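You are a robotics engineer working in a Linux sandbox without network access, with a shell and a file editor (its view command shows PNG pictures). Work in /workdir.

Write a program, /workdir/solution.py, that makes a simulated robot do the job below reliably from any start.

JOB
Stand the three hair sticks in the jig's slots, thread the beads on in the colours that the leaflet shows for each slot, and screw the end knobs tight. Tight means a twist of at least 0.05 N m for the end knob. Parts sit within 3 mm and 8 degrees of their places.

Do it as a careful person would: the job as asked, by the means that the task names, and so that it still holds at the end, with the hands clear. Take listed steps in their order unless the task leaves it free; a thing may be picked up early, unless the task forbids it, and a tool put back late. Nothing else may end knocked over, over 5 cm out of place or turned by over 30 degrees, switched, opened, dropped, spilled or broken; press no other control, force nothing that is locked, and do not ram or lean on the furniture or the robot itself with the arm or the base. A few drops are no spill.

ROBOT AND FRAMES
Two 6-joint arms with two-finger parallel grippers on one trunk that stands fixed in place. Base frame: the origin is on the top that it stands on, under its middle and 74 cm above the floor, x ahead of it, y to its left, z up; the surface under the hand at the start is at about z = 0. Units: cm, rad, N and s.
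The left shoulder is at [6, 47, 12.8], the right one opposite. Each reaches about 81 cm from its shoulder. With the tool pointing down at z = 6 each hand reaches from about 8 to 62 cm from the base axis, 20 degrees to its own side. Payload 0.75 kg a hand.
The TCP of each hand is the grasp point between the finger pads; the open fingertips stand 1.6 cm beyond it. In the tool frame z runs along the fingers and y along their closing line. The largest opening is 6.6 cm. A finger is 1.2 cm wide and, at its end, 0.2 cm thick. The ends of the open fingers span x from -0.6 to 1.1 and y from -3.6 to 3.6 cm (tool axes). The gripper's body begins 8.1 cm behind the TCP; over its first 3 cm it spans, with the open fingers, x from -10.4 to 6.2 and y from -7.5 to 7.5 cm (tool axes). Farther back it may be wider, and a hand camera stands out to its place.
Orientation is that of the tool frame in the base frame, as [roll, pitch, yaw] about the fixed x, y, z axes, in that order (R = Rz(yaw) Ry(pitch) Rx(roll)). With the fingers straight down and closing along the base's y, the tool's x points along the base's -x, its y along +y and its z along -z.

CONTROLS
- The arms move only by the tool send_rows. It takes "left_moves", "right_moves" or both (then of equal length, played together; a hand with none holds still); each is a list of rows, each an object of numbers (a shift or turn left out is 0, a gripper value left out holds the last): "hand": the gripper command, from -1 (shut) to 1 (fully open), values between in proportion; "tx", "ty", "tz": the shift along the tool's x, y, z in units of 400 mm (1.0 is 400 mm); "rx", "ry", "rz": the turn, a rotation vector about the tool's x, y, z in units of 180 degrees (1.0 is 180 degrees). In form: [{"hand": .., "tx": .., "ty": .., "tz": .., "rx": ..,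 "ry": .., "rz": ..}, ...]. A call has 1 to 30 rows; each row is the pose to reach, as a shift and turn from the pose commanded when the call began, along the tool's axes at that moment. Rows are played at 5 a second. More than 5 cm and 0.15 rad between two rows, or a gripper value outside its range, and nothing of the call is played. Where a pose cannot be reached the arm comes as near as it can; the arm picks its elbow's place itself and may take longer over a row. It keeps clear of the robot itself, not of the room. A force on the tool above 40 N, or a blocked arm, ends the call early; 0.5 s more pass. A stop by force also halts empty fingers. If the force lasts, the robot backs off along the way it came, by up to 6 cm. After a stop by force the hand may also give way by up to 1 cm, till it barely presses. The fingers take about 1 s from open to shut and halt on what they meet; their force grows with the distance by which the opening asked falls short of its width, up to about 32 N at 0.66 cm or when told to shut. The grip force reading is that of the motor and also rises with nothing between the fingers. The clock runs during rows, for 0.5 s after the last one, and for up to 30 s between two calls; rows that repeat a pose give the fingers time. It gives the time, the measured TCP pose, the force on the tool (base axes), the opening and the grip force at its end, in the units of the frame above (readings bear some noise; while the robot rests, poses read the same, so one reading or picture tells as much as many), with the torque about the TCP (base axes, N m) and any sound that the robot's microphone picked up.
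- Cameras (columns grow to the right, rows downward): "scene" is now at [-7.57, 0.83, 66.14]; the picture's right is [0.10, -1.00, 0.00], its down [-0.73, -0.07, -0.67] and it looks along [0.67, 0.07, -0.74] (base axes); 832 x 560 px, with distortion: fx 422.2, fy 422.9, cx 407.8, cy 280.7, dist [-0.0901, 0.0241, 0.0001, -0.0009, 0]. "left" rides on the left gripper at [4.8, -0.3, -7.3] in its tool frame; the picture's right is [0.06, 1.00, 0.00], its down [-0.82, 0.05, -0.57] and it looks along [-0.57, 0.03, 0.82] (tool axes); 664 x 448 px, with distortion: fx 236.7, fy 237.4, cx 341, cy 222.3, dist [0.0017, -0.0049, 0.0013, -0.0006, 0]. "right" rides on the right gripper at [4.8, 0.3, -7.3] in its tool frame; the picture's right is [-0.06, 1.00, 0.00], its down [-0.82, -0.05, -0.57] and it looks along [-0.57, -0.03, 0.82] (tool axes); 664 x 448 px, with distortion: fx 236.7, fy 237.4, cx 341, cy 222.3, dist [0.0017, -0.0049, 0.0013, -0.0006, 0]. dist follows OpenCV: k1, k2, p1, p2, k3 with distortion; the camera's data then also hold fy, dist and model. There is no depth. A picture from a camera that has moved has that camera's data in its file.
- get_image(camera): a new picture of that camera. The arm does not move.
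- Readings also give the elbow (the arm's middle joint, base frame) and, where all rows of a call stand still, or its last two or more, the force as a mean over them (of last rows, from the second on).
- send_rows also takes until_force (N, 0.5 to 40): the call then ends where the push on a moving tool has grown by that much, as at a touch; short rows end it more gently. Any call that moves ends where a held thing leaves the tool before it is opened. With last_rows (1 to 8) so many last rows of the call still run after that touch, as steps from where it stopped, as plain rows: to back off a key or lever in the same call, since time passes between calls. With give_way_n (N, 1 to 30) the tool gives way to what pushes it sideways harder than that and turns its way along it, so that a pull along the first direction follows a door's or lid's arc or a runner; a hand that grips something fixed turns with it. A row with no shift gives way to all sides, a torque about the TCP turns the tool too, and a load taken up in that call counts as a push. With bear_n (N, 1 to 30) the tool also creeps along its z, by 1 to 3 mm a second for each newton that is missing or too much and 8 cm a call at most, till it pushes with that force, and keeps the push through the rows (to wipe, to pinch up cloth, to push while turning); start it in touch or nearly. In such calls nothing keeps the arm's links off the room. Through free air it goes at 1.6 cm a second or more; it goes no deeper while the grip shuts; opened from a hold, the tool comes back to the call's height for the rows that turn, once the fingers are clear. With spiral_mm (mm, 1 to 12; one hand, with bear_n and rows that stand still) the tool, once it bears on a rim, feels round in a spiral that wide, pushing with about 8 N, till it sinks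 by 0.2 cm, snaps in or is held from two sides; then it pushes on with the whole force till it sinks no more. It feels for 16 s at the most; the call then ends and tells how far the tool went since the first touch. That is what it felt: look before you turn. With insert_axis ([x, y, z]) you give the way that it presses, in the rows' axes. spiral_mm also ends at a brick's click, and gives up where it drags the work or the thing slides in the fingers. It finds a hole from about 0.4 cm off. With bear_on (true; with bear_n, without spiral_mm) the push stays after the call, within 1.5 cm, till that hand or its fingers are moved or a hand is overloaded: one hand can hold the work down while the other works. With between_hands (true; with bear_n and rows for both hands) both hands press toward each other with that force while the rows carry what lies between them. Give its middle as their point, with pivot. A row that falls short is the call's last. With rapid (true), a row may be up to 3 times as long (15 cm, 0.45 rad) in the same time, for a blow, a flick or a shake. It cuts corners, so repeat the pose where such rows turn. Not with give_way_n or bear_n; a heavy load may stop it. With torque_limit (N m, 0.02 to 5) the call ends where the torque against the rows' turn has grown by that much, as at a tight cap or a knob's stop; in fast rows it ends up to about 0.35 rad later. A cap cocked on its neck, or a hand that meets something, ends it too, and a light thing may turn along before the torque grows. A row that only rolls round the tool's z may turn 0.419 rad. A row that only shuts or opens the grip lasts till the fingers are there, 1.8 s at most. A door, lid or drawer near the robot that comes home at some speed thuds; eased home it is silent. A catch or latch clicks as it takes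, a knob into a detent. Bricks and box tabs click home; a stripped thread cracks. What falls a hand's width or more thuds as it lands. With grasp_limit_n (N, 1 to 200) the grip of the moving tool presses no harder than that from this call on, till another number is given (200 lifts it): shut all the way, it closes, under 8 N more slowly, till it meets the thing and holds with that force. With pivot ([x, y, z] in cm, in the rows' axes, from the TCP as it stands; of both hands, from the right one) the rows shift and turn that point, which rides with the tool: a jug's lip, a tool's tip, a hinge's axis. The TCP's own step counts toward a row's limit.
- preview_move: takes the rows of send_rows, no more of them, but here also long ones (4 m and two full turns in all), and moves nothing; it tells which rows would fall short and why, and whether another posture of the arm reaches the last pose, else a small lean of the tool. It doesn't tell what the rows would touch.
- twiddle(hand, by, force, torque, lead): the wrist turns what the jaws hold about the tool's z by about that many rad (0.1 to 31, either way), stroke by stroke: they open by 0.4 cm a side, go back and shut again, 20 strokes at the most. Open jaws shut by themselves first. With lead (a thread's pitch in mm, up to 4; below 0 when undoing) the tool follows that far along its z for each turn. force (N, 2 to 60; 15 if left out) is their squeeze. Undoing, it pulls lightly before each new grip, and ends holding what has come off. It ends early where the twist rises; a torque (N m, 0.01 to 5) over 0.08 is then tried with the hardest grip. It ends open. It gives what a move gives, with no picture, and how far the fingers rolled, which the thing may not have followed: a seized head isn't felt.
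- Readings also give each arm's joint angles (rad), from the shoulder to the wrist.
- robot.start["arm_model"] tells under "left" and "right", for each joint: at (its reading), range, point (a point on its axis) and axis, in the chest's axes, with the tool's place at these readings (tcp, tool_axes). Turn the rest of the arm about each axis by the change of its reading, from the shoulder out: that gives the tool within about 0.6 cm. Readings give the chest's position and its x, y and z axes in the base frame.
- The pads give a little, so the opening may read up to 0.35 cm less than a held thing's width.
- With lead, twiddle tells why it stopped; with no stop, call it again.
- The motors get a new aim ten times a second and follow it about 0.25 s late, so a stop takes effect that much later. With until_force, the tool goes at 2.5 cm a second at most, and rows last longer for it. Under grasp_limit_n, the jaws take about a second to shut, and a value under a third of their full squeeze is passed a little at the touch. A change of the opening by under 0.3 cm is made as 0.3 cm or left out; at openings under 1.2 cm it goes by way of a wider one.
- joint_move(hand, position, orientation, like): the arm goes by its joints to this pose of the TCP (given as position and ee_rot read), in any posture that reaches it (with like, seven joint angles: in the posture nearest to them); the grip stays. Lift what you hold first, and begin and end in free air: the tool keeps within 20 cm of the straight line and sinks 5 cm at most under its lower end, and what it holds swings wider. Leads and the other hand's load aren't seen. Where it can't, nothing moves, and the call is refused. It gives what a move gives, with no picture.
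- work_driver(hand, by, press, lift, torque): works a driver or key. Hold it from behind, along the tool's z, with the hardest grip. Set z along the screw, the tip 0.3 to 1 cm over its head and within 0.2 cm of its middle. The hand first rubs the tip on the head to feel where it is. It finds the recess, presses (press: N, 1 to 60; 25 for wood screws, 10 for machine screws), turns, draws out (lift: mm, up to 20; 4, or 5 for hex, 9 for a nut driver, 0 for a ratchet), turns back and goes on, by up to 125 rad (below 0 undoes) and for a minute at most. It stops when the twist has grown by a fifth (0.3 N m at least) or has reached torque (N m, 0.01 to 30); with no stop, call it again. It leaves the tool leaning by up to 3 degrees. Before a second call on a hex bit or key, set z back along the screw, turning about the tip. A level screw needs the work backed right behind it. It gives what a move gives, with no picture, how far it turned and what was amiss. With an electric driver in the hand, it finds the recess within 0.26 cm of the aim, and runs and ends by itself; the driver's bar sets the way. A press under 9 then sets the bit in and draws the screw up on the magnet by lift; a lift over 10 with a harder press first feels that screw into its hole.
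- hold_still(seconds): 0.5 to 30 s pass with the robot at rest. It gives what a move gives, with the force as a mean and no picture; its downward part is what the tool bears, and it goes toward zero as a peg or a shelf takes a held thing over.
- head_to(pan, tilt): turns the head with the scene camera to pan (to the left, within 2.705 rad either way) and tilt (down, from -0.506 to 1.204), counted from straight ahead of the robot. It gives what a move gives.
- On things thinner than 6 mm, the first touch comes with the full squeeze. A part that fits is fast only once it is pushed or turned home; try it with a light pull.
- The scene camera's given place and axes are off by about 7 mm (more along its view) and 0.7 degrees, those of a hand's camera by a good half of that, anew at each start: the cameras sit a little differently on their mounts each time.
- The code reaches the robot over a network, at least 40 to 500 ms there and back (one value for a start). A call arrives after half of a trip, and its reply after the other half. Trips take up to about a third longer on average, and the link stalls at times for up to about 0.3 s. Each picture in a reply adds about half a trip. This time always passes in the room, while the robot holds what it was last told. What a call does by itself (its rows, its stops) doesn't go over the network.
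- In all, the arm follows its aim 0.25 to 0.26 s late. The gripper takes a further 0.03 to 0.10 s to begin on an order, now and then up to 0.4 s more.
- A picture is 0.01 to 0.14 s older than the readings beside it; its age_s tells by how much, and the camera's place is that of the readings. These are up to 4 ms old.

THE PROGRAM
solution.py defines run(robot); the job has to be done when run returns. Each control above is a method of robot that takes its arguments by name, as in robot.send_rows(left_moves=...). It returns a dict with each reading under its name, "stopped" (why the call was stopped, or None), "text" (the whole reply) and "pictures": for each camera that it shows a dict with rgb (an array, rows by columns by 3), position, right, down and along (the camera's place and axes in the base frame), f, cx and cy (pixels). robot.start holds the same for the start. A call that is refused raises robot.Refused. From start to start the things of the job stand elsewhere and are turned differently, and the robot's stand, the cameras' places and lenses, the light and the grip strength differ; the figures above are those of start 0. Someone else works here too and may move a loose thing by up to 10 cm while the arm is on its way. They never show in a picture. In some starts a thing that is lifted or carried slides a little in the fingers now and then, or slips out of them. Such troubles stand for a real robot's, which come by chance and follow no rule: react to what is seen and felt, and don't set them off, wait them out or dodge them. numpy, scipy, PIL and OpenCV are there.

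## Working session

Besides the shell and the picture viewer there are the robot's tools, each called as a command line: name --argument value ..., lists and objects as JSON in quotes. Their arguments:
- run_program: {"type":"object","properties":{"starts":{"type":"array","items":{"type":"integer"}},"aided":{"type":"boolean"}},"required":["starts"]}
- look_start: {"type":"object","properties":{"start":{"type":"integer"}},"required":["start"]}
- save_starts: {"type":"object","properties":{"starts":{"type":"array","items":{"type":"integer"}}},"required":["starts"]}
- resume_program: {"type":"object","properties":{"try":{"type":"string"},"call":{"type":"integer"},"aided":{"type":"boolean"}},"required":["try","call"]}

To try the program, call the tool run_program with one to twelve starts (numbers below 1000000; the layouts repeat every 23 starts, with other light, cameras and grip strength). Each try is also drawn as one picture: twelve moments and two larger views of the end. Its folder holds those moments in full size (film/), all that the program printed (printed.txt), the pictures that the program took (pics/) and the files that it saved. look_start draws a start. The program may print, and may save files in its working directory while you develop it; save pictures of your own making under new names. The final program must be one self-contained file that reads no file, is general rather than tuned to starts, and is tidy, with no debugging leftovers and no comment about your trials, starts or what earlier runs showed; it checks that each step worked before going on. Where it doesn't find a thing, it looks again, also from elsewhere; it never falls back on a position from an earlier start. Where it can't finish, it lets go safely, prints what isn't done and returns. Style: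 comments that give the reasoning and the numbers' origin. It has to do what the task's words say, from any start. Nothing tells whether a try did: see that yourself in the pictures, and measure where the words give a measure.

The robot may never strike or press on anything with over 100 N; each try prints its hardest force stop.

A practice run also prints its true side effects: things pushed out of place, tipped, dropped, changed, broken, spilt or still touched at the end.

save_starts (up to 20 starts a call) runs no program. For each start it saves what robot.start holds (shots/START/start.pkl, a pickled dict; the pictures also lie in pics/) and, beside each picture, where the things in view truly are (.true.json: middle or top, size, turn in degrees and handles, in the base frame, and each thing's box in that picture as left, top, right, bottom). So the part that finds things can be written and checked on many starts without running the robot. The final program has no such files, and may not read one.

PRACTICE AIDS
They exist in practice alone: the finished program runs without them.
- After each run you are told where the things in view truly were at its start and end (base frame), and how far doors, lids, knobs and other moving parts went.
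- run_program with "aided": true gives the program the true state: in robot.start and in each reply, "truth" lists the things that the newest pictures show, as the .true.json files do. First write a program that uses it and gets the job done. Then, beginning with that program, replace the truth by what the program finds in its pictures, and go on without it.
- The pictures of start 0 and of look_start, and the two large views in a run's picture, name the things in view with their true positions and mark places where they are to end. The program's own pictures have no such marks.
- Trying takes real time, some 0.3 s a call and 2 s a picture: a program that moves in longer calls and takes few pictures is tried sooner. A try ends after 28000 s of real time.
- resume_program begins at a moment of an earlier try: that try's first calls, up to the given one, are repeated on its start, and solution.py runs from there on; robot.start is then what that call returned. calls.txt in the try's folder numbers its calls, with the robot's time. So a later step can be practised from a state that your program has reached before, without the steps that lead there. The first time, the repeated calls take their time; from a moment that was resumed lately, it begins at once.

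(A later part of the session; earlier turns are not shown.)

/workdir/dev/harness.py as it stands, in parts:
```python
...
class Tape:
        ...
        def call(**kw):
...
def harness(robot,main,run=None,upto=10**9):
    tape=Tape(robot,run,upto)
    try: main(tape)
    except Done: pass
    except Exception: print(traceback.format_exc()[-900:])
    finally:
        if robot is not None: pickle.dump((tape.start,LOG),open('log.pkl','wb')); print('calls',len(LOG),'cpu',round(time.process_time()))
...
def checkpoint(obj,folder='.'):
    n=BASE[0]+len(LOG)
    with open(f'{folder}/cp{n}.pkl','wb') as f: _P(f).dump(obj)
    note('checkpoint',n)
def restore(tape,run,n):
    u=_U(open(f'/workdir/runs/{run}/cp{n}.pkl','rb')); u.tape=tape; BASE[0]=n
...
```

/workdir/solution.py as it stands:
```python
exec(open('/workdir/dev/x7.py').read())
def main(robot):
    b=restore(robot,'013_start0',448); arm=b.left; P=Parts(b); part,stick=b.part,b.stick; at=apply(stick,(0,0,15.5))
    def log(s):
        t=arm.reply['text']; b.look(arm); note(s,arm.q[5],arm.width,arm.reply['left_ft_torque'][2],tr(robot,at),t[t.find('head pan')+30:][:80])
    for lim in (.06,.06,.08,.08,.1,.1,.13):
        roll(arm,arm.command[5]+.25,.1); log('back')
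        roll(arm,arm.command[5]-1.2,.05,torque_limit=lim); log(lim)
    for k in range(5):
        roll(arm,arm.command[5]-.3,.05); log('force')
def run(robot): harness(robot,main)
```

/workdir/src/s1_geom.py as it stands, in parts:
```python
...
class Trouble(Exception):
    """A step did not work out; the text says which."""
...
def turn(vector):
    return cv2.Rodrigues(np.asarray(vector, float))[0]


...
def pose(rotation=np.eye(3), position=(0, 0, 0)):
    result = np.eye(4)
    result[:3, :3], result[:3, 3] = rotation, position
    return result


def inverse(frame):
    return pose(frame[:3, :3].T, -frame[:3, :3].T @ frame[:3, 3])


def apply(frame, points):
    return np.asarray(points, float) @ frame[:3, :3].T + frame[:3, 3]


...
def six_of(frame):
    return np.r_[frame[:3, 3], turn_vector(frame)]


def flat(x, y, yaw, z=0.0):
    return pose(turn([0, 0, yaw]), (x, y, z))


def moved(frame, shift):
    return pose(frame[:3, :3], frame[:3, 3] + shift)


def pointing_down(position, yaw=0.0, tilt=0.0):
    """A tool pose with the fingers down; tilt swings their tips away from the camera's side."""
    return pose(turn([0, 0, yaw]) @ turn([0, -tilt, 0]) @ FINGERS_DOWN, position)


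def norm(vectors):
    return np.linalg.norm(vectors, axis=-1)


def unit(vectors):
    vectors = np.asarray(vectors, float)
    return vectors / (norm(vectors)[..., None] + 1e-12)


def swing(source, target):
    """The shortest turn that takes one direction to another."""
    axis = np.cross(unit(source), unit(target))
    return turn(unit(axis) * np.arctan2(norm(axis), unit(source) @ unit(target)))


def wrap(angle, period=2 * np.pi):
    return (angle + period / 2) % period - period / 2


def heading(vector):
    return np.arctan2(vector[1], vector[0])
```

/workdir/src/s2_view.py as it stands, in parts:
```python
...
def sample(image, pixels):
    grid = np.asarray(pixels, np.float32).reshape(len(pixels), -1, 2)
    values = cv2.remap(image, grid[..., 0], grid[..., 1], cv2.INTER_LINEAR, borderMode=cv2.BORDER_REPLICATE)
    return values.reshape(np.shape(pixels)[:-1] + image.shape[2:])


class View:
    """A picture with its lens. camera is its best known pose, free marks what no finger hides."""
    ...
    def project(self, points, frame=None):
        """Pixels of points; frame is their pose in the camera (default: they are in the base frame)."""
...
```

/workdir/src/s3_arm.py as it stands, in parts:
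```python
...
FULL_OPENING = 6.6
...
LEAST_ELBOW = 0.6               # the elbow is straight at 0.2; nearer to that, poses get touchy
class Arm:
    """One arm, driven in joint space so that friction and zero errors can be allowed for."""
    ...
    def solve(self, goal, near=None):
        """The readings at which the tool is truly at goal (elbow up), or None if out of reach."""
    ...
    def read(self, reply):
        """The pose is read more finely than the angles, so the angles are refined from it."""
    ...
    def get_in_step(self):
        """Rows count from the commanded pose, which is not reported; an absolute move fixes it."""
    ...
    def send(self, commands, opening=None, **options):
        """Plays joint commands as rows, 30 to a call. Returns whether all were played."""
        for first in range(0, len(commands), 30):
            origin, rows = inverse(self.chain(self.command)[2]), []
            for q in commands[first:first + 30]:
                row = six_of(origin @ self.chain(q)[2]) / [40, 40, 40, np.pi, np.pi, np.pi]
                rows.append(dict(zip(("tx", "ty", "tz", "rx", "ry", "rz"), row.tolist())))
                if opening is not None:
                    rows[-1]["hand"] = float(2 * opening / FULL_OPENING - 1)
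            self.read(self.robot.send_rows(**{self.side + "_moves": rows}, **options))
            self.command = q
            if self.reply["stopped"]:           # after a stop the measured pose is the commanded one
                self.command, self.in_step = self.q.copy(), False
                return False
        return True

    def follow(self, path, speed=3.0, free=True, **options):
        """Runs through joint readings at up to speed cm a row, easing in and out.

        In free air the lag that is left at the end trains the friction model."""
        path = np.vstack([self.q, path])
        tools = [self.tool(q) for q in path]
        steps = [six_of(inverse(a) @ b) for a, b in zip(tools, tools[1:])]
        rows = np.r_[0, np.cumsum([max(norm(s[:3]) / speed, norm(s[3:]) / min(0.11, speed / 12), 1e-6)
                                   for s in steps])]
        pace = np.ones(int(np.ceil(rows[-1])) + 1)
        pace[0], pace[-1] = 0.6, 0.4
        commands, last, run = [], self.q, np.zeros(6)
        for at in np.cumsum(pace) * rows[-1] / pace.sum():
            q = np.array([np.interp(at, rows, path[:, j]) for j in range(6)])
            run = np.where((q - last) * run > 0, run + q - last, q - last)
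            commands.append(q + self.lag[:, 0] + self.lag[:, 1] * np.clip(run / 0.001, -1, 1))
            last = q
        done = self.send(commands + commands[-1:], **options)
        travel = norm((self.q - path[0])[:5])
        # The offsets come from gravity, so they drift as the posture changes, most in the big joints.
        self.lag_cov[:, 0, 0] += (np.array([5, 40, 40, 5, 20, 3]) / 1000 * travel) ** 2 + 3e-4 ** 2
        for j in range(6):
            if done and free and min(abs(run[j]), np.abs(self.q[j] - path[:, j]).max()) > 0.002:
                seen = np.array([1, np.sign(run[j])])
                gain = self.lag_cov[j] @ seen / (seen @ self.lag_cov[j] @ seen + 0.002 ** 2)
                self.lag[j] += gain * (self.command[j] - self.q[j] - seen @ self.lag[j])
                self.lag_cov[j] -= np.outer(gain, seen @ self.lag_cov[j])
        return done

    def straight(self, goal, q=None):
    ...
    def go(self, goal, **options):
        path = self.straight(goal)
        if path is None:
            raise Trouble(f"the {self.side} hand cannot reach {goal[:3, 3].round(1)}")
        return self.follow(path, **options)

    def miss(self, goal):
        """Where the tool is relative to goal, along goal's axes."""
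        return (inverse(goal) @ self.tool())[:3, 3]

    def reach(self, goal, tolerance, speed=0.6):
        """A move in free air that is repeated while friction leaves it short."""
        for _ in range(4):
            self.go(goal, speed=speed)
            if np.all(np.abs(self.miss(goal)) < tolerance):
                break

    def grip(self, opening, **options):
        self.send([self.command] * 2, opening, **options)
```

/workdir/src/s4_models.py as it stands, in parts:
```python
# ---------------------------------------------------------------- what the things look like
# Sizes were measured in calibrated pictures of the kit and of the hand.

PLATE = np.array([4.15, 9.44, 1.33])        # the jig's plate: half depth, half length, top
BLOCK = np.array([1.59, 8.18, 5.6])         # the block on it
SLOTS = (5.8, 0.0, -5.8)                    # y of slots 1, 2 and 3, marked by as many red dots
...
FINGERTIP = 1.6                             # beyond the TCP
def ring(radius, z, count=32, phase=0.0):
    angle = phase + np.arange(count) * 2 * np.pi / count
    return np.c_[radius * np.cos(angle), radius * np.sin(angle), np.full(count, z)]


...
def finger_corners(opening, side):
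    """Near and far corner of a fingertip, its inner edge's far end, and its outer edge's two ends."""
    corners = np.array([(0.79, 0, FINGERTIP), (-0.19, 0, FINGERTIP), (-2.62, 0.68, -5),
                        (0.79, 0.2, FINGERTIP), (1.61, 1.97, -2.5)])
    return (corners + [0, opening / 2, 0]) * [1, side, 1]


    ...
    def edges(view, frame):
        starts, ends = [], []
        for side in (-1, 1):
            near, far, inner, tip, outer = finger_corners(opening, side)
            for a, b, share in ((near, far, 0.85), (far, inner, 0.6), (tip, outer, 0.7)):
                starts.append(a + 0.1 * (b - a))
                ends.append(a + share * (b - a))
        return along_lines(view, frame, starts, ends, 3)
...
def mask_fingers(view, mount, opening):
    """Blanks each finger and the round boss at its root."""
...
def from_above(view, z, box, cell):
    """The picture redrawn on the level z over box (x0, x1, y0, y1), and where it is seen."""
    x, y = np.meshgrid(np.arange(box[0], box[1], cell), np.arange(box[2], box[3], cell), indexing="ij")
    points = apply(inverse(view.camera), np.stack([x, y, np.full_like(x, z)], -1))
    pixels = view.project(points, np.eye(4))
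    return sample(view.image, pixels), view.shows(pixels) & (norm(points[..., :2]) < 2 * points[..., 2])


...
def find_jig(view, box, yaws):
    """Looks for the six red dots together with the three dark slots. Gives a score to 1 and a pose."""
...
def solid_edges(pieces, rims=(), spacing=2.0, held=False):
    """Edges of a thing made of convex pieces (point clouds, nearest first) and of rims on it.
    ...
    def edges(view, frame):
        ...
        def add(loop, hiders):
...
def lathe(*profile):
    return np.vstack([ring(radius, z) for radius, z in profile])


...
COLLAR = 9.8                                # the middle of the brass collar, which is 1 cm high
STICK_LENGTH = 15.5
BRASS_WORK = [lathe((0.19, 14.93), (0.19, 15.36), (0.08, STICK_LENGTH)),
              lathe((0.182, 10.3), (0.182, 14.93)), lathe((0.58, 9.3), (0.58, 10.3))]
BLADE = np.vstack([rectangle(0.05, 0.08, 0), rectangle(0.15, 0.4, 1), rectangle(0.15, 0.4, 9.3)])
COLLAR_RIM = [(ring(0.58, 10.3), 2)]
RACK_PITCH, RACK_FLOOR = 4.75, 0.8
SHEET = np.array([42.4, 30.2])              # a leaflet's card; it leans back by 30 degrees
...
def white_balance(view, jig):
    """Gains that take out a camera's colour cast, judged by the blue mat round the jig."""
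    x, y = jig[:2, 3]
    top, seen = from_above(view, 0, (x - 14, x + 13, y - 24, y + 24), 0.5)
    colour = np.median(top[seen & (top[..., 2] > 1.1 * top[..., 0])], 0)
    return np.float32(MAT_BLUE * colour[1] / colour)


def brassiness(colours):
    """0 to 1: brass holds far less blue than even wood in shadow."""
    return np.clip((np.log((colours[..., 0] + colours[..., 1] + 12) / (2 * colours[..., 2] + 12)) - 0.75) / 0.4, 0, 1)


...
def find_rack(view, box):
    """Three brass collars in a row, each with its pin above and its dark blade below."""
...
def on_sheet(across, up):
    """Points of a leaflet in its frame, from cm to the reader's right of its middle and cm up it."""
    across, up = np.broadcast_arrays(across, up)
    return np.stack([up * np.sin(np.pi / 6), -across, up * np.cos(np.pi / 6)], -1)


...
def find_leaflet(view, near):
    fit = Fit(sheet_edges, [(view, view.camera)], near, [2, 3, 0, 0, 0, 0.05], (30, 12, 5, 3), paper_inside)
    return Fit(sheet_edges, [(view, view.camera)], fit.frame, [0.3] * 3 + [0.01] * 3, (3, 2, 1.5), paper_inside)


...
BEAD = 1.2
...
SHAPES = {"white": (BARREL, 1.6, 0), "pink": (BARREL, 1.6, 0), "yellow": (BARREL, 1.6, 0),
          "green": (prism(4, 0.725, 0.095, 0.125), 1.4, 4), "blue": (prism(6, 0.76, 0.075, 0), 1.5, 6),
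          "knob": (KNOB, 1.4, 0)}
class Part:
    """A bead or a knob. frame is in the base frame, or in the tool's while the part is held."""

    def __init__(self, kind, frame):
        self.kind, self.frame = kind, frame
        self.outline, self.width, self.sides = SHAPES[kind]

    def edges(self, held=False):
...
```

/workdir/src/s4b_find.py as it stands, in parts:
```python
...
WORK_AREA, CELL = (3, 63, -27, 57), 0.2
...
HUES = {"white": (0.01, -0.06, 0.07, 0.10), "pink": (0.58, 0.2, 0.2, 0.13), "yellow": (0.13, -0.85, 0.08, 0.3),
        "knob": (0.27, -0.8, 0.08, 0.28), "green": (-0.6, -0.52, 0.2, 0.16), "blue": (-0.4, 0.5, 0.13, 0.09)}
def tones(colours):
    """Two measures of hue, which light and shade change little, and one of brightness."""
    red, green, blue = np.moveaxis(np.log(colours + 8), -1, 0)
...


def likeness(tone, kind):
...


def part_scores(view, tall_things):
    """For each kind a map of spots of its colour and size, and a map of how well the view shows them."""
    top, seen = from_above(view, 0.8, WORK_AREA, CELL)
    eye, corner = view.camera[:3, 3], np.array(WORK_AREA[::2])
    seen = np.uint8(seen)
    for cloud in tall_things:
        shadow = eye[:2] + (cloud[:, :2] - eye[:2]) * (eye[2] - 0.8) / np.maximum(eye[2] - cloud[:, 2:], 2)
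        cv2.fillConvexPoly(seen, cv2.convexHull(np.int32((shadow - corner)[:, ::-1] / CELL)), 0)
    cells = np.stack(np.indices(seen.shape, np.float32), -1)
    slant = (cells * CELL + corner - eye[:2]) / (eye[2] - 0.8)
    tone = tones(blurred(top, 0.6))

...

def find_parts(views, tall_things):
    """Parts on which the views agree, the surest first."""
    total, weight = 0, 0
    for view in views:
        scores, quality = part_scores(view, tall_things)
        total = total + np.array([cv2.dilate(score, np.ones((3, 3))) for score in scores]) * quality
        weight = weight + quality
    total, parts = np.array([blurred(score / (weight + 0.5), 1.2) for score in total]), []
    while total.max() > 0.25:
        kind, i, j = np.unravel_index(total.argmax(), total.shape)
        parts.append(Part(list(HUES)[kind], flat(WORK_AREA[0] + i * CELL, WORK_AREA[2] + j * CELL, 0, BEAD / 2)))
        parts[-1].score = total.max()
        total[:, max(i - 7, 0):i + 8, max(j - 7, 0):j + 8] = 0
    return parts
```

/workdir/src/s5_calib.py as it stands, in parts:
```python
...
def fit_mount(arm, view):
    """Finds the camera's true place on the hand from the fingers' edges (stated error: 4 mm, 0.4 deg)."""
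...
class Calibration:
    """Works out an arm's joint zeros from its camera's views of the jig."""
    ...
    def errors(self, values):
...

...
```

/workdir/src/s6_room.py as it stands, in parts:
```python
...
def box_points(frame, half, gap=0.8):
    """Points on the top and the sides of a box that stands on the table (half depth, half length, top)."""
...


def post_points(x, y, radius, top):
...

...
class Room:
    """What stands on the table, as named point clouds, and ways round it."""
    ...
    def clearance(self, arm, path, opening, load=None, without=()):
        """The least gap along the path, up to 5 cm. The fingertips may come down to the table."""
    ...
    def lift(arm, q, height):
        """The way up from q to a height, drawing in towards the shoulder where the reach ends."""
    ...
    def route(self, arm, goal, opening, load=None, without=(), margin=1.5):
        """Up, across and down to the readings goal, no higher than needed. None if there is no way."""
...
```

View /workdir/start0/pics/000_scene.png

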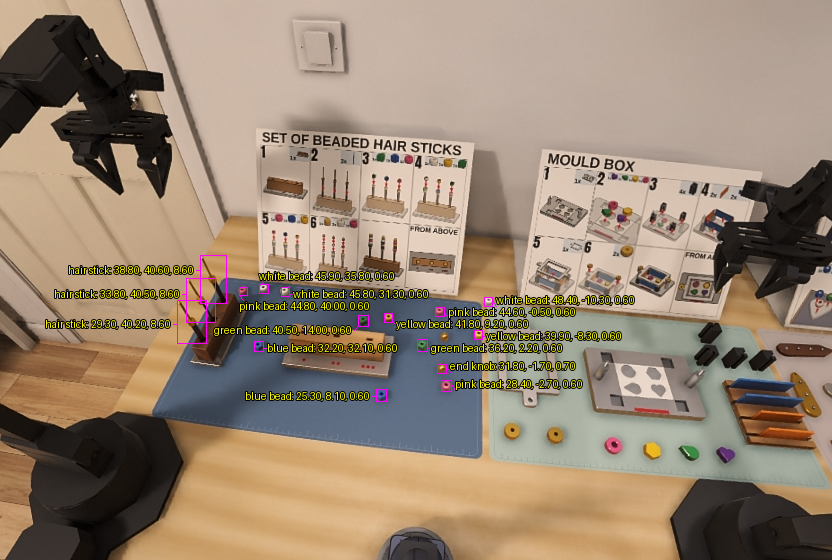

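```bash
cd /workdir; ls v; for f in dev/g1.py dev/g2.py dev/g3.py dev/g5.py dev/g7.py dev/h1.py dev/x1.py dev/f6.py dev/f7.py; do echo "#### $f"; cat $f | cut -c1-260; done
```

```text
a.png
b.png
c.png
cal.pkl
cal0.pkl
cal2.pkl
m0.png
m1.png
m2.png
z.png
z1.png
z2.png
z3.png
z4.png
#### dev/g1.py
exec(open('/workdir/dev/x2.py').read())
QUIET=False; NOTES='/dev/null'
keep=[]
_B=Bench
class Bench(_B):
    def __init__(s,r): _B.__init__(s,r); keep.append(s)
harness(None,main,'008_start0')
b=keep[0]; b.__class__=_B; Bench=_B
checkpoint(b,'runs/008_start0'); print(len(LOG))
#### dev/g2.py
exec(open('/workdir/dev/harness.py').read())
b=restore(None,'009_start0',236); ims=[]
for name,p,yaw,V,T in b.out:
    for i,v in enumerate(V):
        q=p if i!=4 else p+3*UP
        u=v.project(q); ims.append(draw(v,[u],3,(u[0]-38,u[1]-34,u[0]+38,u[1]+34)))
sheet(ims,6)
#### dev/g3.py
exec(open('/workdir/dev/harness.py').read())
b=restore(None,'009_start0',236); ims=[]
def prism(n,r,h,bev,cut):
    pts=[]
    for rr,z in ((r-bev,0),(r,bev),(r,h-bev),(r-bev,h)):
        for k in range(n):
            a=2*np.pi*k/n; w=rr*np.tan(np.pi/n)-cut
            pts+= [turn([0,0,a])@(s*w,rr,z) for s in (-1,1)]
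    return np.array(pts)
def barrel(g): return [lathe((g[0],0),(g[1],.15),(g[2],.35),(g[3],.6),(g[2],.85),(g[1],1.05),(g[0],1.2))],[(ring(g[4],g[5]),0)]
def square(g): return [prism(4,g[0],1.2,g[1],g[2])],[(ring(g[3],g[4]),0)]
def hexa(g): return [prism(6,g[0],1.2,g[1],g[2])],[(ring(g[3],g[4]),0)]
def knob(g): return [lathe((g[0],0),(g[1],.1),(g[1],g[2]),(g[3],1.1),(g[4],1.3),(g[5],1.45),(.05,1.5))],[]
G={'barrel':(barrel,[.55,.7,.77,.8,.24,1.12],[0,1,2,3,4,5]),'green':(square,[.7,.08,.08,.24,1.12],[0,1,2,3,4]),'blue':(hexa,[.75,.08,.02,.24,1.12],[0,1,2,3,4]),'knob':(knob,[.62,.7,.8,.62,.48,.25],[0,1,2,3,4,5])}
for key,(make,g,free) in G.items():
    S=[];sp=[]
    for name,p,yaw,V,T in b.out:
        if (name if name in G else 'barrel')!=key: continue
        F=flat(p[0],p[1],np.radians(yaw)+(np.pi/2 if 0 else 0))
        for i in (0,1,2,5):
            v=V[i]; f=Fit(solid_edges(*make(g)),[(v,v.camera)],F,[.2,.2,.03,0,0,.3*(key in('green','blue'))],(8,4,2,1.5))
            S.append([v,inverse(v.camera)@f.frame]); sp.append([.2,.2,.05,.01,.01,.1])
    g=fit_geometry(make,g,S,free,sp,(2,1.5,1.5))
    for v,F in S[:8]:
        P,uv,n=solid_edges(*make(g))(v,F); u=uv.mean(0); ims.append(draw(v,[uv],4,(u[0]-28,u[1]-28,u[0]+28,u[1]+28)))
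        print(key,(v.camera@F)[:3,3],np.degrees(heading((v.camera@F)[:,0])).round())
sheet(ims,4)
#### dev/g5.py
exec(open('/workdir/dev/lib.py').read())
D=pickle.load(open('v/cal2.pkl','rb'))
rows=[]; pat={}
for s,d in D.items():
    M=d['J']@inverse(true_jig(d['J']))
    for cam in ('left','scene'):
        V=[revive(v) for v in (d[cam] if cam=='left' else [d[cam]])]
        g=np.median([white_balance(v,d['J']) for v in V[:6]],0)
        for v in V:
            v.image=v.image*g
            for name,x,y,z in d['truth']:
                if z>1: continue
                p=apply(M,(x,y,1.0)); u=v.project(p); dist=norm(v.camera[:3,3]-p); el=(v.camera[2,3]-1)/dist
                if not v.shows(v.project(p+ring(1.3,0,8))).all() or (cam=='left' and (dist>42 or el<.7)): continue
                im,seen=from_above(v,1.0,(p[0]-2.4,p[0]+2.4,p[1]-2.4,p[1]+2.4),.15)
                k=name.split()[0]; pat.setdefault((cam,k),[]).append(im[:32,:32])
                yy,xx=np.mgrid[:32,:32]; r=np.hypot(yy-16,xx-16)*.15
                c=np.median(im[:32,:32][(r>.3)&(r<.6)],0); b=np.median(im[:32,:32][(r>1.5)&(r<2.2)],0)
                rows.append((cam,k,c,b))
L=lambda c:np.array([np.log((c[0]+8)/(c[1]+8)),np.log((c[2]+8)/(c[1]+8)),np.log(c.mean()+8)])
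for cam in('left','scene'):
  for k in('white','pink','yellow','end','green','blue'):
    a=np.array([L(c) for m,n,c,b in rows if n==k and m==cam]); e=np.array([L(c)[2]-L(b)[2] for m,n,c,b in rows if n==k and m==cam])
    print(cam,k,len(a),np.percentile(a,[5,50,95],axis=0).T.ravel(),np.percentile(e,[5,50,95]))
ims=[]
for key,P in sorted(pat.items()):
    idx=np.linspace(0,len(P)-1,20).astype(int)
    ims+=[cv2.resize(np.clip(P[i],0,255).astype(np.uint8)[...,::-1].copy(),None,fx=2,fy=2) for i in idx]
sheet(ims,20)
#### dev/g7.py
exec(open('/workdir/dev/lib.py').read())
D=pickle.load(open('v/cal2.pkl','rb')); d=D[1]; sc=revive(d['scene']); J=d['J']
L=find_leaflet(sc,J@flat(16,0,0)).frame
a,u=np.meshgrid(np.arange(-21.2,21.2,.04),np.arange(30.2,0,-.04))
im=sample(sc.image,sc.project(apply(L,on_sheet(a,u))))
cv2.imwrite('v/a.png',im[...,::-1])
#### dev/h1.py
exec(open('/workdir/dev/lib.py').read())
log=pickle.load(open('runs/005_start0/log.pkl','rb')); start=log[0]['r'] if 'arm_model' in log[0]['r'] else pickle.load(open('shots/0/start.pkl','rb'))
A=Arm(Start(start),'left'); ims=[]
for e in log:
    if e['tag']=='pic' and 'right' in e['r']['pictures']:
        v=View(e['r']['pictures']['right']); A.read(e['prev']); ims.append(draw(v,[],2,(130,130,560,448),.45))
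s=pickle.load(open('shots/0/start.pkl','rb')); v=View(s['pictures']['scene'])
sheet([ims[-2],ims[-1],draw(v,[],4,(0,10,215,210),.45),draw(v,[],4,(650,140,832,330),.45)],2)
#### dev/x1.py
import pickle
np.set_printoptions(precision=2, suppress=True, linewidth=170)
def run(robot):
    L=Arm(robot,'left'); x,j,M0=pickle.load(open('/workdir/v/cal.pkl','rb'))['1','left']; L.zero=x[:6]; print(j)
    L.get_in_step()
    def truth(name='hair stick'):
        r=robot.get_image(camera='left'); return [t for t in r['truth'] if t['name']==name]
    L.go(pointing_down([25,40,25]),opening=3.)
    S=sorted(truth(),key=lambda t:t['centre'][0]); print(S)
    c=np.array(S[0]['centre'])
    L.go(pointing_down([*c[:2],20])); L.go(pointing_down([*c[:2],14]),speed=2); L.go(pointing_down([*c[:2],11.3]),speed=1); truth()
    L.grip(0,grasp_limit_n=15); print(L.width,L.squeeze,truth()[0])
    L.go(pointing_down([*c[:2],19]),speed=2)
    L.go(pointing_down([c[0]-8,c[1]-8,19])); 
    for dx in (-3,-1,3,5):
        L.go(pointing_down([j[0]+dx,j[1],19])); print(truth()[0])
    rng=np.random.default_rng(0); E=[]
    for i in range(8):
        t=np.array([j[0],j[1],21])+rng.uniform(-.4,.4,3); e=[]
        for k in range(4):
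            t[2]-=.7; L.go(pointing_down(t),speed=.5); e+=list(L.tool()[:3,3]-t)
        for k in range(2):
            L.go(pointing_down(t),speed=.5); e+=list(L.tool()[:3,3]-t)
        print(np.array(e)*10)
    print(L.lag.T*1000)
#### dev/f6.py
exec(open('/workdir/dev/f5.py').read().split("if __name__")[0])
g=np.array([.15,.4,.06,.12,1.,9.3,10.25,.62,.17,14.9,.19,15.33,.09])
S=[]
for n in(15,52):
    v=pic('005_start0',n,'left'); S.append([v,init(v,(353.5,141.5),(340,209),(317,355),.4,(18,5))])
v=pic('005_start0',48,'right'); S.append([v,init(v,(331.5,70.5),(348.5,181),(357,237),0.,(25,20))])
for s in S: s[1]=Fit(solid_edges(*pieces(g),held=True),[(s[0],np.eye(4))],s[1],[.2,.2,.2,.02,.02,.3],(4,3,2,1.5),pivot=s[1]@pose(position=(0,0,10))).frame
g=fit_geometry(pieces,g,S,list(range(2,13)),[[1,1,1,.1,.1,.3]]*3,(3,3,2,1.5))
print(dict(zip(names,g.round(3))))
sheet([draw(v,[solid_edges(*pieces(g),held=True)(v,F)[1]],5,(300,130,375,370) if i<2 else (310,60,385,250),.7) for i,(v,F) in enumerate(S)]+[cv2.imread('v/b.png')[:,360:]],4)
#### dev/f7.py
exec(open('/workdir/dev/lib.py').read())
v=View(pickle.load(open('shots/0/start.pkl','rb'))['pictures']['scene'])
def quad(W,H,lean): return np.array([(0,W/2,0),(0,-W/2,0),(H*np.sin(lean),-W/2,H*np.cos(lean)),(H*np.sin(lean),W/2,H*np.cos(lean))])
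s=least_squares(lambda z:(v.project(apply(flat(*z[3:]),quad(*z[:3])))-[(261,277),(458,294),(474,143),(256,128)]).ravel(),[40,27,.2,50,17,0]); print(s.x,s.fun)
g=s.x[:3]
O=pickle.load(open('v/cal2.pkl','rb')); ims=[]
def paper(c):
    n=c.shape[1]; white=c.min(2); k=5
    return np.clip((np.roll(white,k,1)-np.roll(white,-k,1))/25,0,1)
for st,o in O.items():
    sv=revive(o['scene']); J=o['J']
    def edges(view,fr):
        q=quad(*g); p,u,n=along_lines(view,fr,np.roll(q,-1,0),q,4); return select(view.shows(u),p,u,n)
    out=[]
    for y in(0,-52):
        f=Fit(edges,[(sv,sv.camera)],J@flat(16,y,0),[2,3,0,0,0,.05],(30,12,5,3,2),paper); out.append(f); L=inverse(J)@f.frame
        print(st,round(f.support,2),L[:2,3],np.degrees(heading(L[:,0])).round(1),end=' | ')
    print()
    ims.append(draw(sv,[np.vstack([edges(sv,inverse(sv.camera)@f.frame)[1] for f in out])],1,(150,0,832,330)))
sheet(ims,2)
```

```bash
cd /workdir; cat runs/015*/notes.txt | cut -c1-210 | head -40; grep -v STOPPED runs/010*/notes.txt | cut -c1-170 | head -24; python3 -c "
import pickle
s=pickle.load(open('shots/0/start.pkl','rb')); print(s['arm_model']['left']['range'])"
```

```text
2| back 2.14 1.27 -0.05 [[hair  1.20 -82.00 ] [pink  14.90 -157.00 [33.30 22.40]] [end k 16.10 -89.00 [33.30 22.40]]] 
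3| STOPPED send_rows stopped in row 9 (left hand): the torque grew by the amount asked; the commanded pose is now the measured one
4| 0.06 1.77 1.27 0.04 [[hair  1.20 -99.00 ] [pink  14.90 -175.00 [33.30 22.40]] [end k 16.10 -110.00 [33.20 22.40]]] 
stopped in row 9 (left hand): the torque grew by the amount asked; the commande
6| back 2.01 1.27 -0.03 [[hair  1.20 -85.00 ] [pink  14.90 -161.00 [33.20 22.40]] [end k 16.10 -96.00 [33.20 22.40]]] 
7| STOPPED send_rows stopped in row 7 (left hand): the torque grew by the amount asked; the commanded pose is now the measured one
8| 0.06 1.74 1.27 0.05 [[hair  1.20 -99.00 ] [pink  14.90 -176.00 [33.20 22.40]] [end k 16.10 -112.00 [33.20 22.40]]] 
stopped in row 7 (left hand): the torque grew by the amount asked; the commande
10| back 1.98 1.27 0.00 [[hair  1.20 -85.00 ] [pink  14.90 -162.00 [33.20 22.40]] [end k 16.10 -98.00 [33.20 22.40]]] 
11| STOPPED send_rows stopped in row 9 (left hand): the torque grew by the amount asked; the commanded pose is now the measured one
12| 0.08 1.60 1.27 0.08 [[hair  1.20 -101.00 ] [pink  14.90 -179.00 [33.20 22.30]] [end k 16.10 -119.00 [33.20 22.30]]] 
stopped in row 9 (left hand): the torque grew by the amount asked; the commande
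14| back 1.84 1.27 -0.02 [[hair  1.20 -87.00 ] [pink  14.90 -165.00 [33.20 22.40]] [end k 16.10 -105.00 [33.20 22.30]]] 
15| STOPPED send_rows stopped in row 7 (left hand): the torque grew by the amount asked; the commanded pose is now the measured one
16| 0.08 1.58 1.27 0.05 [[hair  1.20 -101.00 ] [pink  14.90 -179.00 [33.20 22.30]] [end k 16.10 -120.00 [33.20 22.30]]] 
stopped in row 7 (left hand): the torque grew by the amount asked; the commande
18| back 1.81 1.27 0.02 [[hair  1.20 -87.00 ] [pink  14.90 -166.00 [33.20 22.40]] [end k 16.10 -106.00 [33.20 22.30]]] 
19| STOPPED send_rows stopped in row 9 (left hand): the torque grew by the amount asked; the commanded pose is now the measured one
20| 0.10 1.46 1.27 0.10 [[hair  1.20 -102.00 ] [pink  14.90 178.00 [33.20 22.30]] [end k 16.10 -126.00 [33.10 22.30]]] 
stopped in row 9 (left hand): the torque grew by the amount asked; the commande
22| back 1.70 1.27 -0.02 [[hair  1.20 -88.00 ] [pink  14.90 -168.00 [33.20 22.40]] [end k 16.10 -112.00 [33.10 22.30]]] 
23| STOPPED send_rows stopped in row 7 (left hand): the torque grew by the amount asked; the commanded pose is now the measured one
24| 0.10 1.42 1.27 0.07 [[hair  1.20 -103.00 ] [pink  14.90 177.00 [33.20 22.30]] [end k 16.10 -128.00 [33.10 22.30]]] 
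stopped in row 7 (left hand): the torque grew by the amount asked; the commande
26| back 1.66 1.27 -0.02 [[hair  1.20 -89.00 ] [pink  14.90 -169.00 [33.20 22.40]] [end k 16.10 -114.00 [33.10 22.30]]] 
27| STOPPED send_rows stopped in row 17 (left hand): the torque grew by the amount asked; the commanded pose is now the measured one
28| 0.13 0.89 1.29 0.11 [[hair  1.20 -104.00 ] [pink  14.90 173.00 [33.10 22.30]] [end k 16.10 -137.00 [33.10 22.30]]] 
stopped in row 17 (left hand): the torque grew by the amount asked; the command
30| force 0.59 1.26 0.07 [[hair  1.20 -101.00 ] [pink  14.90 174.00 [33.20 22.30]] [end k 16.10 -140.00 [33.20 22.30]]] 
31| STOPPED send_rows stopped in row 6 (left hand): the held thing left the tool; the commanded pose is now the measured one
32| force 0.31 0.00 -0.02 [[hair  1.10 -90.00 ] [pink  14.90 -175.00 [33.70 22.10]] [end k 16.10 -129.00 [33.70 22.10]]] 
stopped in row 6 (left hand): the held thing left the tool; the commanded pose 
34| force 0.02 0.00 0.01 [[hair  1.10 -90.00 ] [pink  14.90 -175.00 [33.60 22.10]] [end k 16.10 -129.00 [33.60 22.00]]] 
36| force -0.28 0.00 0.05 [[hair  1.10 -90.00 ] [pink  14.90 -175.00 [33.60 22.10]] [end k 16.10 -129.00 [33.60 22.00]]] 
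38| force -0.58 0.00 0.06 [[hair  1.10 -91.00 ] [pink  14.90 -175.00 [33.60 22.00]] [end k 16.10 -129.00 [33.60 22.00]]] 
3| sight green 0.95 81 [ 0.01  0.06 -0.  ]
6| sight green 0.94 102 [-0.01 -0.    0.02]
8| at grasp [-0.01  0.04 -0.13]
9| grip 1.34 13.50
15| held 0.85 110 [0.23 0.02 1.21] [-0.08  0.02 -0.09] [-0. -0. -1.]
15| pin 0.55 44 [ 0.13 -0.29 15.5 ] [ 0.01 -0.02  1.  ]
18| aimed [-0.07  0.03  0.03]
19| [green bead [33.10 22.50 17.80] -88.00 1 [17.20 18.40]] [hair stick [33.10 22.70 9.00] -90.00 2 [1.20 16.70]]
21| -0.30 [-0.03 -0.03 -0.16] [4.20 -3.70 0.70] [green bead [33.10 22.40 17.30] -88.00 1 [16.60 17.90]]
23| -1.30 [-0.06 -0.07  0.  ] [0.50 -0.80 2.20] [green bead [33.10 22.40 16.10] -88.00 1 [15.50 16.70]]
25| -3 [-0.07 -0.06  0.06] [0.20 -0.20 1.10] [green bead [33.10 22.50 14.30] -88.00 1 [13.70 15.00]]
27| -5.10 [-0.18 -0.01 -0.05] [-0.40 0.00 2.40] [green bead [33.10 22.60 12.40] -88.00 1 [11.70 13.00]]
30| [green bead [33.20 22.50 12.00] -89.00 2 [11.40 12.60]]
32| sight white 0.96 75 [0.05 0.04 0.  ]
35| sight white 1.00 97 [ 0.01 -0.04  0.01]
37| at grasp [-0.07  0.02 -0.05]
38| grip 1.50 12.90
43| held 0.81 95 [0.27 0.01 1.24] [-0.11  0.01 -0.  ] [-0.06  0.01 -1.  ]
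43| pin 0.32 20 [ 0.32 -0.29 15.49] [ 0.02 -0.02  1.  ]
45| aimed [ 0.05  0.   -0.04]
46| [white bead [33.20 22.50 17.90] -73.00 3 [17.20 18.50]] [hair stick [33.10 22.70 9.00] -90.00 2 [1.20 16.70]]
48| -0.30 [-0.05  0.    0.29] [-0.20 -0.30 0.20] [white bead [33.20 22.50 16.80] -73.00 3 [16.20 17.50]]
50| -1.30 [0.02 0.06 0.18] [2.70 -2.30 1.00] [white bead [33.20 22.60 15.90] -73.00 3 [15.30 16.60]]
52| -3 [-0.02 -0.03  0.04] [0.40 -1.30 2.50] [white bead [33.10 22.50 14.30] -73.00 3 [13.70 15.00]]
[[-3.05433, 3.05433], [-1.81514, 1.22173], [0.0, 0.0], [0.03491, 3.10669], [-3.05433, 3.05433], [-1.8326, 2.19911], [-3.05433, 3.05433]]
```

```bash
cd /workdir; cp -r src src_old1
python3 - <<'E'
import re
p='src/s3_arm.py'; s=open(p).read()
s=s.replace('''        """Plays joint commands as rows, 30 to a call. Returns whether all were played."""''','''        """Plays joint commands as rows, 30 to a call. Returns False if a torque_limit ended them."""''')
s=s.replace('''            if self.reply["stopped"]:           # after a stop the measured pose is the commanded one
                self.command, self.in_step = self.q.copy(), False
                return False
''','''            stopped = self.reply["stopped"]
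            if stopped:                         # after a stop the measured pose is the commanded one
                self.command, self.in_step = self.q.copy(), False
                if "torque_limit" in options and "torque" in stopped:
                    return False
                raise Trouble(stopped.split(";")[0])
''')
s=s.replace('''        done = self.send(commands + commands[-1:], **options)
''','''        self.send(commands + commands[-1:], **options)
''').replace("if done and free and","if free and").replace('''                self.lag_cov[j] -= np.outer(gain, seen @ self.lag_cov[j])
        return done
''','''                self.lag_cov[j] -= np.outer(gain, seen @ self.lag_cov[j])
''').replace("        return self.follow(path, **options)","        self.follow(path, **options)")
s=s.replace('''        self.send([self.command] * 2, opening, **options)
''','''        self.send([self.command] * 2, opening, **options)

    def holds(self, width=None):
        """The pads give, so the opening reads up to 0.35 less than the width between them."""
        return self.squeeze > 3 and (self.width > 0.5 if width is None else -0.35 < self.width - width < 0.12)

    def relax(self):
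        """Takes the allowance for friction out of the command, so the tool presses on nothing."""
        self.send([self.q + self.lag[:, 0]] * 2)

    def roll(self, angle, step, **options):
        """Turns only the last joint, to a reading. Returns False if a torque_limit ended it."""
        angles = np.linspace(self.command[5], angle, int(abs(angle - self.command[5]) / step) + 2)
        return self.send([np.r_[self.command[:5], a] for a in np.r_[angles[1:], angle]], **options)
''')
open(p,'w').write(s)

p='src/s4b_find.py'; s=open(p).read()
s=s.replace("def part_scores(view, tall_things):","def part_scores(view, tall_things, area):").replace("def find_parts(views, tall_things):","def find_parts(views, tall_things, area):")
s=s.replace("from_above(view, 0.8, WORK_AREA, CELL)","from_above(view, 0.8, area, CELL)").replace("np.array(WORK_AREA[::2])","np.array(area[::2])").replace("part_scores(view, tall_things)\n","part_scores(view, tall_things, area)\n")
s=s.replace('''        parts.append(Part(list(HUES)[kind], flat(WORK_AREA[0] + i * CELL, WORK_AREA[2] + j * CELL, 0, BEAD / 2)))
        parts[-1].score = total.max()
''','''        parts.append(Part(list(HUES)[kind], flat(area[0] + i * CELL, area[2] + j * CELL, 0, BEAD / 2), total.max()))
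''')
open(p,'w').write(s)

p='src/s4_models.py'; s=open(p).read()
s=s.replace('''    def __init__(self, kind, frame):
        self.kind, self.frame = kind, frame
        self.outline, self.width, self.sides = SHAPES[kind]
''','''    def __init__(self, kind, frame, score=1.0):
        self.kind, self.frame, self.score, self.failures = kind, frame, score, 0

    outline = property(lambda self: SHAPES[self.kind][0])
    width = property(lambda self: SHAPES[self.kind][1])
    sides = property(lambda self: SHAPES[self.kind][2])
    place = property(lambda self: self.frame[:3, 3])
    upright = property(lambda self: self.frame[2, 2] > 0.7)
''')
open(p,'w').write(s)
E
cat > src/s7_job.py <<'E'


# ---------------------------------------------------------------- the robot at the table

CLEAR_ROW = 95          # the middle row of the part of a hand's picture that the fingers leave free
# Views of the jig from which an arm learns its joint zeros: x and y by the jig, distance, yaw, lean.
JIG_VIEWS = {"left": [(0, 0, 31, 0, 0), (0, 6, 27, -0.9, 0), (-1, 15, 28, 0, 0), (-1, 2, 25, -0.3, 0.35),
                      (0, -13, 27, 0, 0), (0, -3, 25, 0.8, 0), (-1, 0, 20, 0, 0)],
             "right": [(0, 0, 36, 1.1, 0.3), (0, 0, 32, 0.3, 0.3), (0, -2, 30, 1.7, 0.3), (0, 0, 42, 0.7, 0),
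                       (0, -3, 26, 1.1, 0.5), (0, 0, 34, -0.2, 0.4)]}


def note(*words):
    print(*words)


def back(tool, distance):
    return tool @ pose(position=(0, 0, -distance))


class Bench:
    """Looking, moving about, and learning where the large things are."""

    def __init__(self, robot):
        self.robot = robot
        self.left, self.right = self.arms = Arm(robot, "left"), Arm(robot, "right")
        self.room = Room(self.arms)
        self.gains = {"scene": 1, "left": 1, "right": 1}
        self.jig = self.leaflet = None
        self.calibrated, self.parked = set(), set()
        self.load = None                    # the box round what is carried, in the tool frame

    def look(self, arm=None):
        """A picture from a hand's camera, or from the head's."""
        name = arm.side if arm else "scene"
        view = View(self.robot.get_image(camera=name)["pictures"][name])
        view.image *= self.gains[name]
        if arm:
            view.q, view.camera = arm.q, arm.tool() @ arm.mount
            mask_fingers(view, arm.mount, arm.width)
        return view

    def travel(self, arm, goal, opening=None, without=(), margin=1.5):
        """Goes to a tool pose by a way that is clear of everything known; the other arm waits aside."""
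        for other in self.arms:
            if other is not arm:
                self.park(other)
        self.parked.discard(arm)
        self.drive(arm, goal, opening, without, margin)

    def drive(self, arm, goal, opening=None, without=(), margin=1.5):
        q = arm.solve(goal)
        if not arm.in_step and self.room.clearance(arm, [arm.q], arm.width, self.load, without) > 2:
            arm.get_in_step()
        path = None if q is None else self.room.route(
            arm, q, max(arm.width, opening or 0), self.load, without, margin)
        if path is None:
            raise Trouble(f"no clear way for the {arm.side} hand to {goal[:3, 3].round(1)}")
        arm.follow(path, opening=opening)

    def park(self, arm):
        """High beside its shoulder an arm hides nothing from the head."""
        if arm not in self.parked:
            self.drive(arm, pointing_down(arm.shoulder * [1, 1, 0] + ((14, 4, 30) if arm is self.left else (18, 12, 28))))
            self.parked.add(arm)

    def vantage(self, arm, target, distance, yaw=0.0, lean=0.0, margin=3.0):
        """A tool pose that shows target above the fingers, leaning over to it if it is far."""
        eye = arm.mount[:3, 3]
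        sight = eye + distance * arm.mount[:3, :3] @ unit([0, (CLEAR_ROW - 224) / 237, 1])
        axis = unit(np.cross(np.subtract(target, arm.shoulder), UP))
        for angle in np.r_[np.arange(lean, 1.0, 0.07), np.arange(lean, -0.6, -0.07)]:
            rotation = turn(axis * angle) @ pointing_down((0, 0, 0), yaw)[:3, :3]
            tool = pose(rotation, target - rotation @ sight)
            q = arm.solve(tool)
            if q is not None and q[2] > LEAST_ELBOW + 0.15 and self.room.clearance(arm, [q], FULL_OPENING) > margin:
                return tool
        return None

    def look_at(self, arm, target, distance, yaw=0.0, lean=0.0, margin=3.0):
        tool = self.vantage(arm, target, distance, yaw, lean, margin)
        if tool is None:
            return None
        self.travel(arm, tool, FULL_OPENING, margin=margin)
        return self.look(arm)

    def overview(self, pan=0.33, tilt=0.95):
        for arm in self.arms:
            self.park(arm)
        self.robot.head_to(pan=pan, tilt=tilt)
        return self.look()

    def prepare(self):
        """Clears the head's view and finds the jig and the leaflets in it. Returns that view."""
        for arm in self.arms:
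            found = fit_mount(arm, View(self.robot.start["pictures"][arm.side]))
            arm.get_in_step()
            arm.follow(self.room.lift(arm, arm.q, 28))
            self.park(arm)
            if not (found or fit_mount(arm, View(self.robot.get_image(camera=arm.side)["pictures"][arm.side]))):
                note("mount doubtful", arm.side)
                arm.mount_spread = 0.3
        for pan, tilt in ((0.33, 0.95), (0.1, 0.9), (0.55, 0.9), (-0.3, 0.95)):
            view = self.overview(pan, tilt)
            score, jig = find_jig(view, (12, 58, -25, 45), np.radians(range(-60, 61, 3)))
            fit = Fit(jig_edges, [(view, view.camera)], jig, [0.3, 0.3, 0, 0, 0, 0.03], (4, 2, 1.5))
            if score > 0.4 and fit.support > 0.6:
                break
        else:
            raise Trouble("the jig was not found")
        self.set_jig(fit.frame)
        self.gains["scene"] = white_balance(view, self.jig)
        view.image *= self.gains["scene"]
        # Each kit's leaflet stands behind it; the next kit is to the right, and nothing of it is 10 cm high.
        self.leaflet, other = (find_leaflet(view, self.jig @ flat(16, y, 0)).frame for y in (0, -55))
        card = on_sheet(*np.meshgrid(np.linspace(-0.5, 0.5, 28) * SHEET[0], np.linspace(0, 1, 20) * SHEET[1])).reshape(-1, 3)
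        self.room.things.update({"leaflet": apply(self.leaflet, card), "other leaflet": apply(other, card),
                                 "other kit": box_points(other @ flat(-19, -2, 0), (17, 19, 10), 2)})
        return view

    def set_jig(self, frame):
        self.jig = flat(*frame[:2, 3], heading(frame[:, 0]))
        self.room.things.update(plate=box_points(self.jig, PLATE), block=box_points(self.jig, BLOCK))

    def calibrate(self, arm):
        """Views the jig from several postures. Returns the views, which also show the table round it."""
        calibration, views = Calibration(arm, self.jig), []
        for x, y, distance, yaw, lean in JIG_VIEWS[arm.side]:
            view = self.look_at(arm, apply(self.jig, (x, y, 2)), distance, yaw, lean,
                                3.0 if calibration.sightings else 4.9)
            if view:
                views.append(view)
                calibration.add(view)
        note("calibrated", len(views), len(calibration.sightings), np.degrees(arm.zero), calibration.values[6:9], calibration.errors(calibration.values)[15:].std())
        if len(calibration.sightings) < 3:
            raise Trouble(f"the {arm.side} camera did not find the jig")
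        self.gains[arm.side] = 1
        for view in views:
            view.camera = arm.tool(view.q) @ arm.mount
        self.gains[arm.side] = np.median([white_balance(view, self.jig) for view in views], 0)
        for view in views:
            view.image *= self.gains[arm.side]
        self.calibrated.add(arm)
        return views

    def drift(self, view):
        """The small correction that takes the left arm's idea of the base frame to the jig's, or None."""
        tcp = pose(position=(view.camera @ inverse(self.left.mount))[:3, 3])
        fit = Fit(jig_edges, [(view, view.camera)], self.jig, [0.2] * 3 + [0.005] * 3, (6, 3, 1.5, 1.5), pivot=tcp)
        note("drift", fit.support, fit.count, six_of(inverse(tcp) @ self.jig @ inverse(fit.frame) @ tcp) * [10, 10, 10, 57, 57, 57])
        return self.jig @ inverse(fit.frame) if fit.support > 0.6 and fit.count > 60 else None
E
cat > src/s8_sticks.py <<'E'


# ---------------------------------------------------------------- standing the sticks

SEAT = 1.2              # the height of a slot's floor


def stick_points(spot, radius=0.3, top=16.4):
    return np.vstack([post_points(*spot[:2], radius, top), post_points(*spot[:2], 0.7, 11.2)[:18]])


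def collar_brass(view, stick):
    """How much the near side of a stick's collar looks like brass, 0 to 1."""
    eye = inverse(stick) @ view.camera[:, 3]
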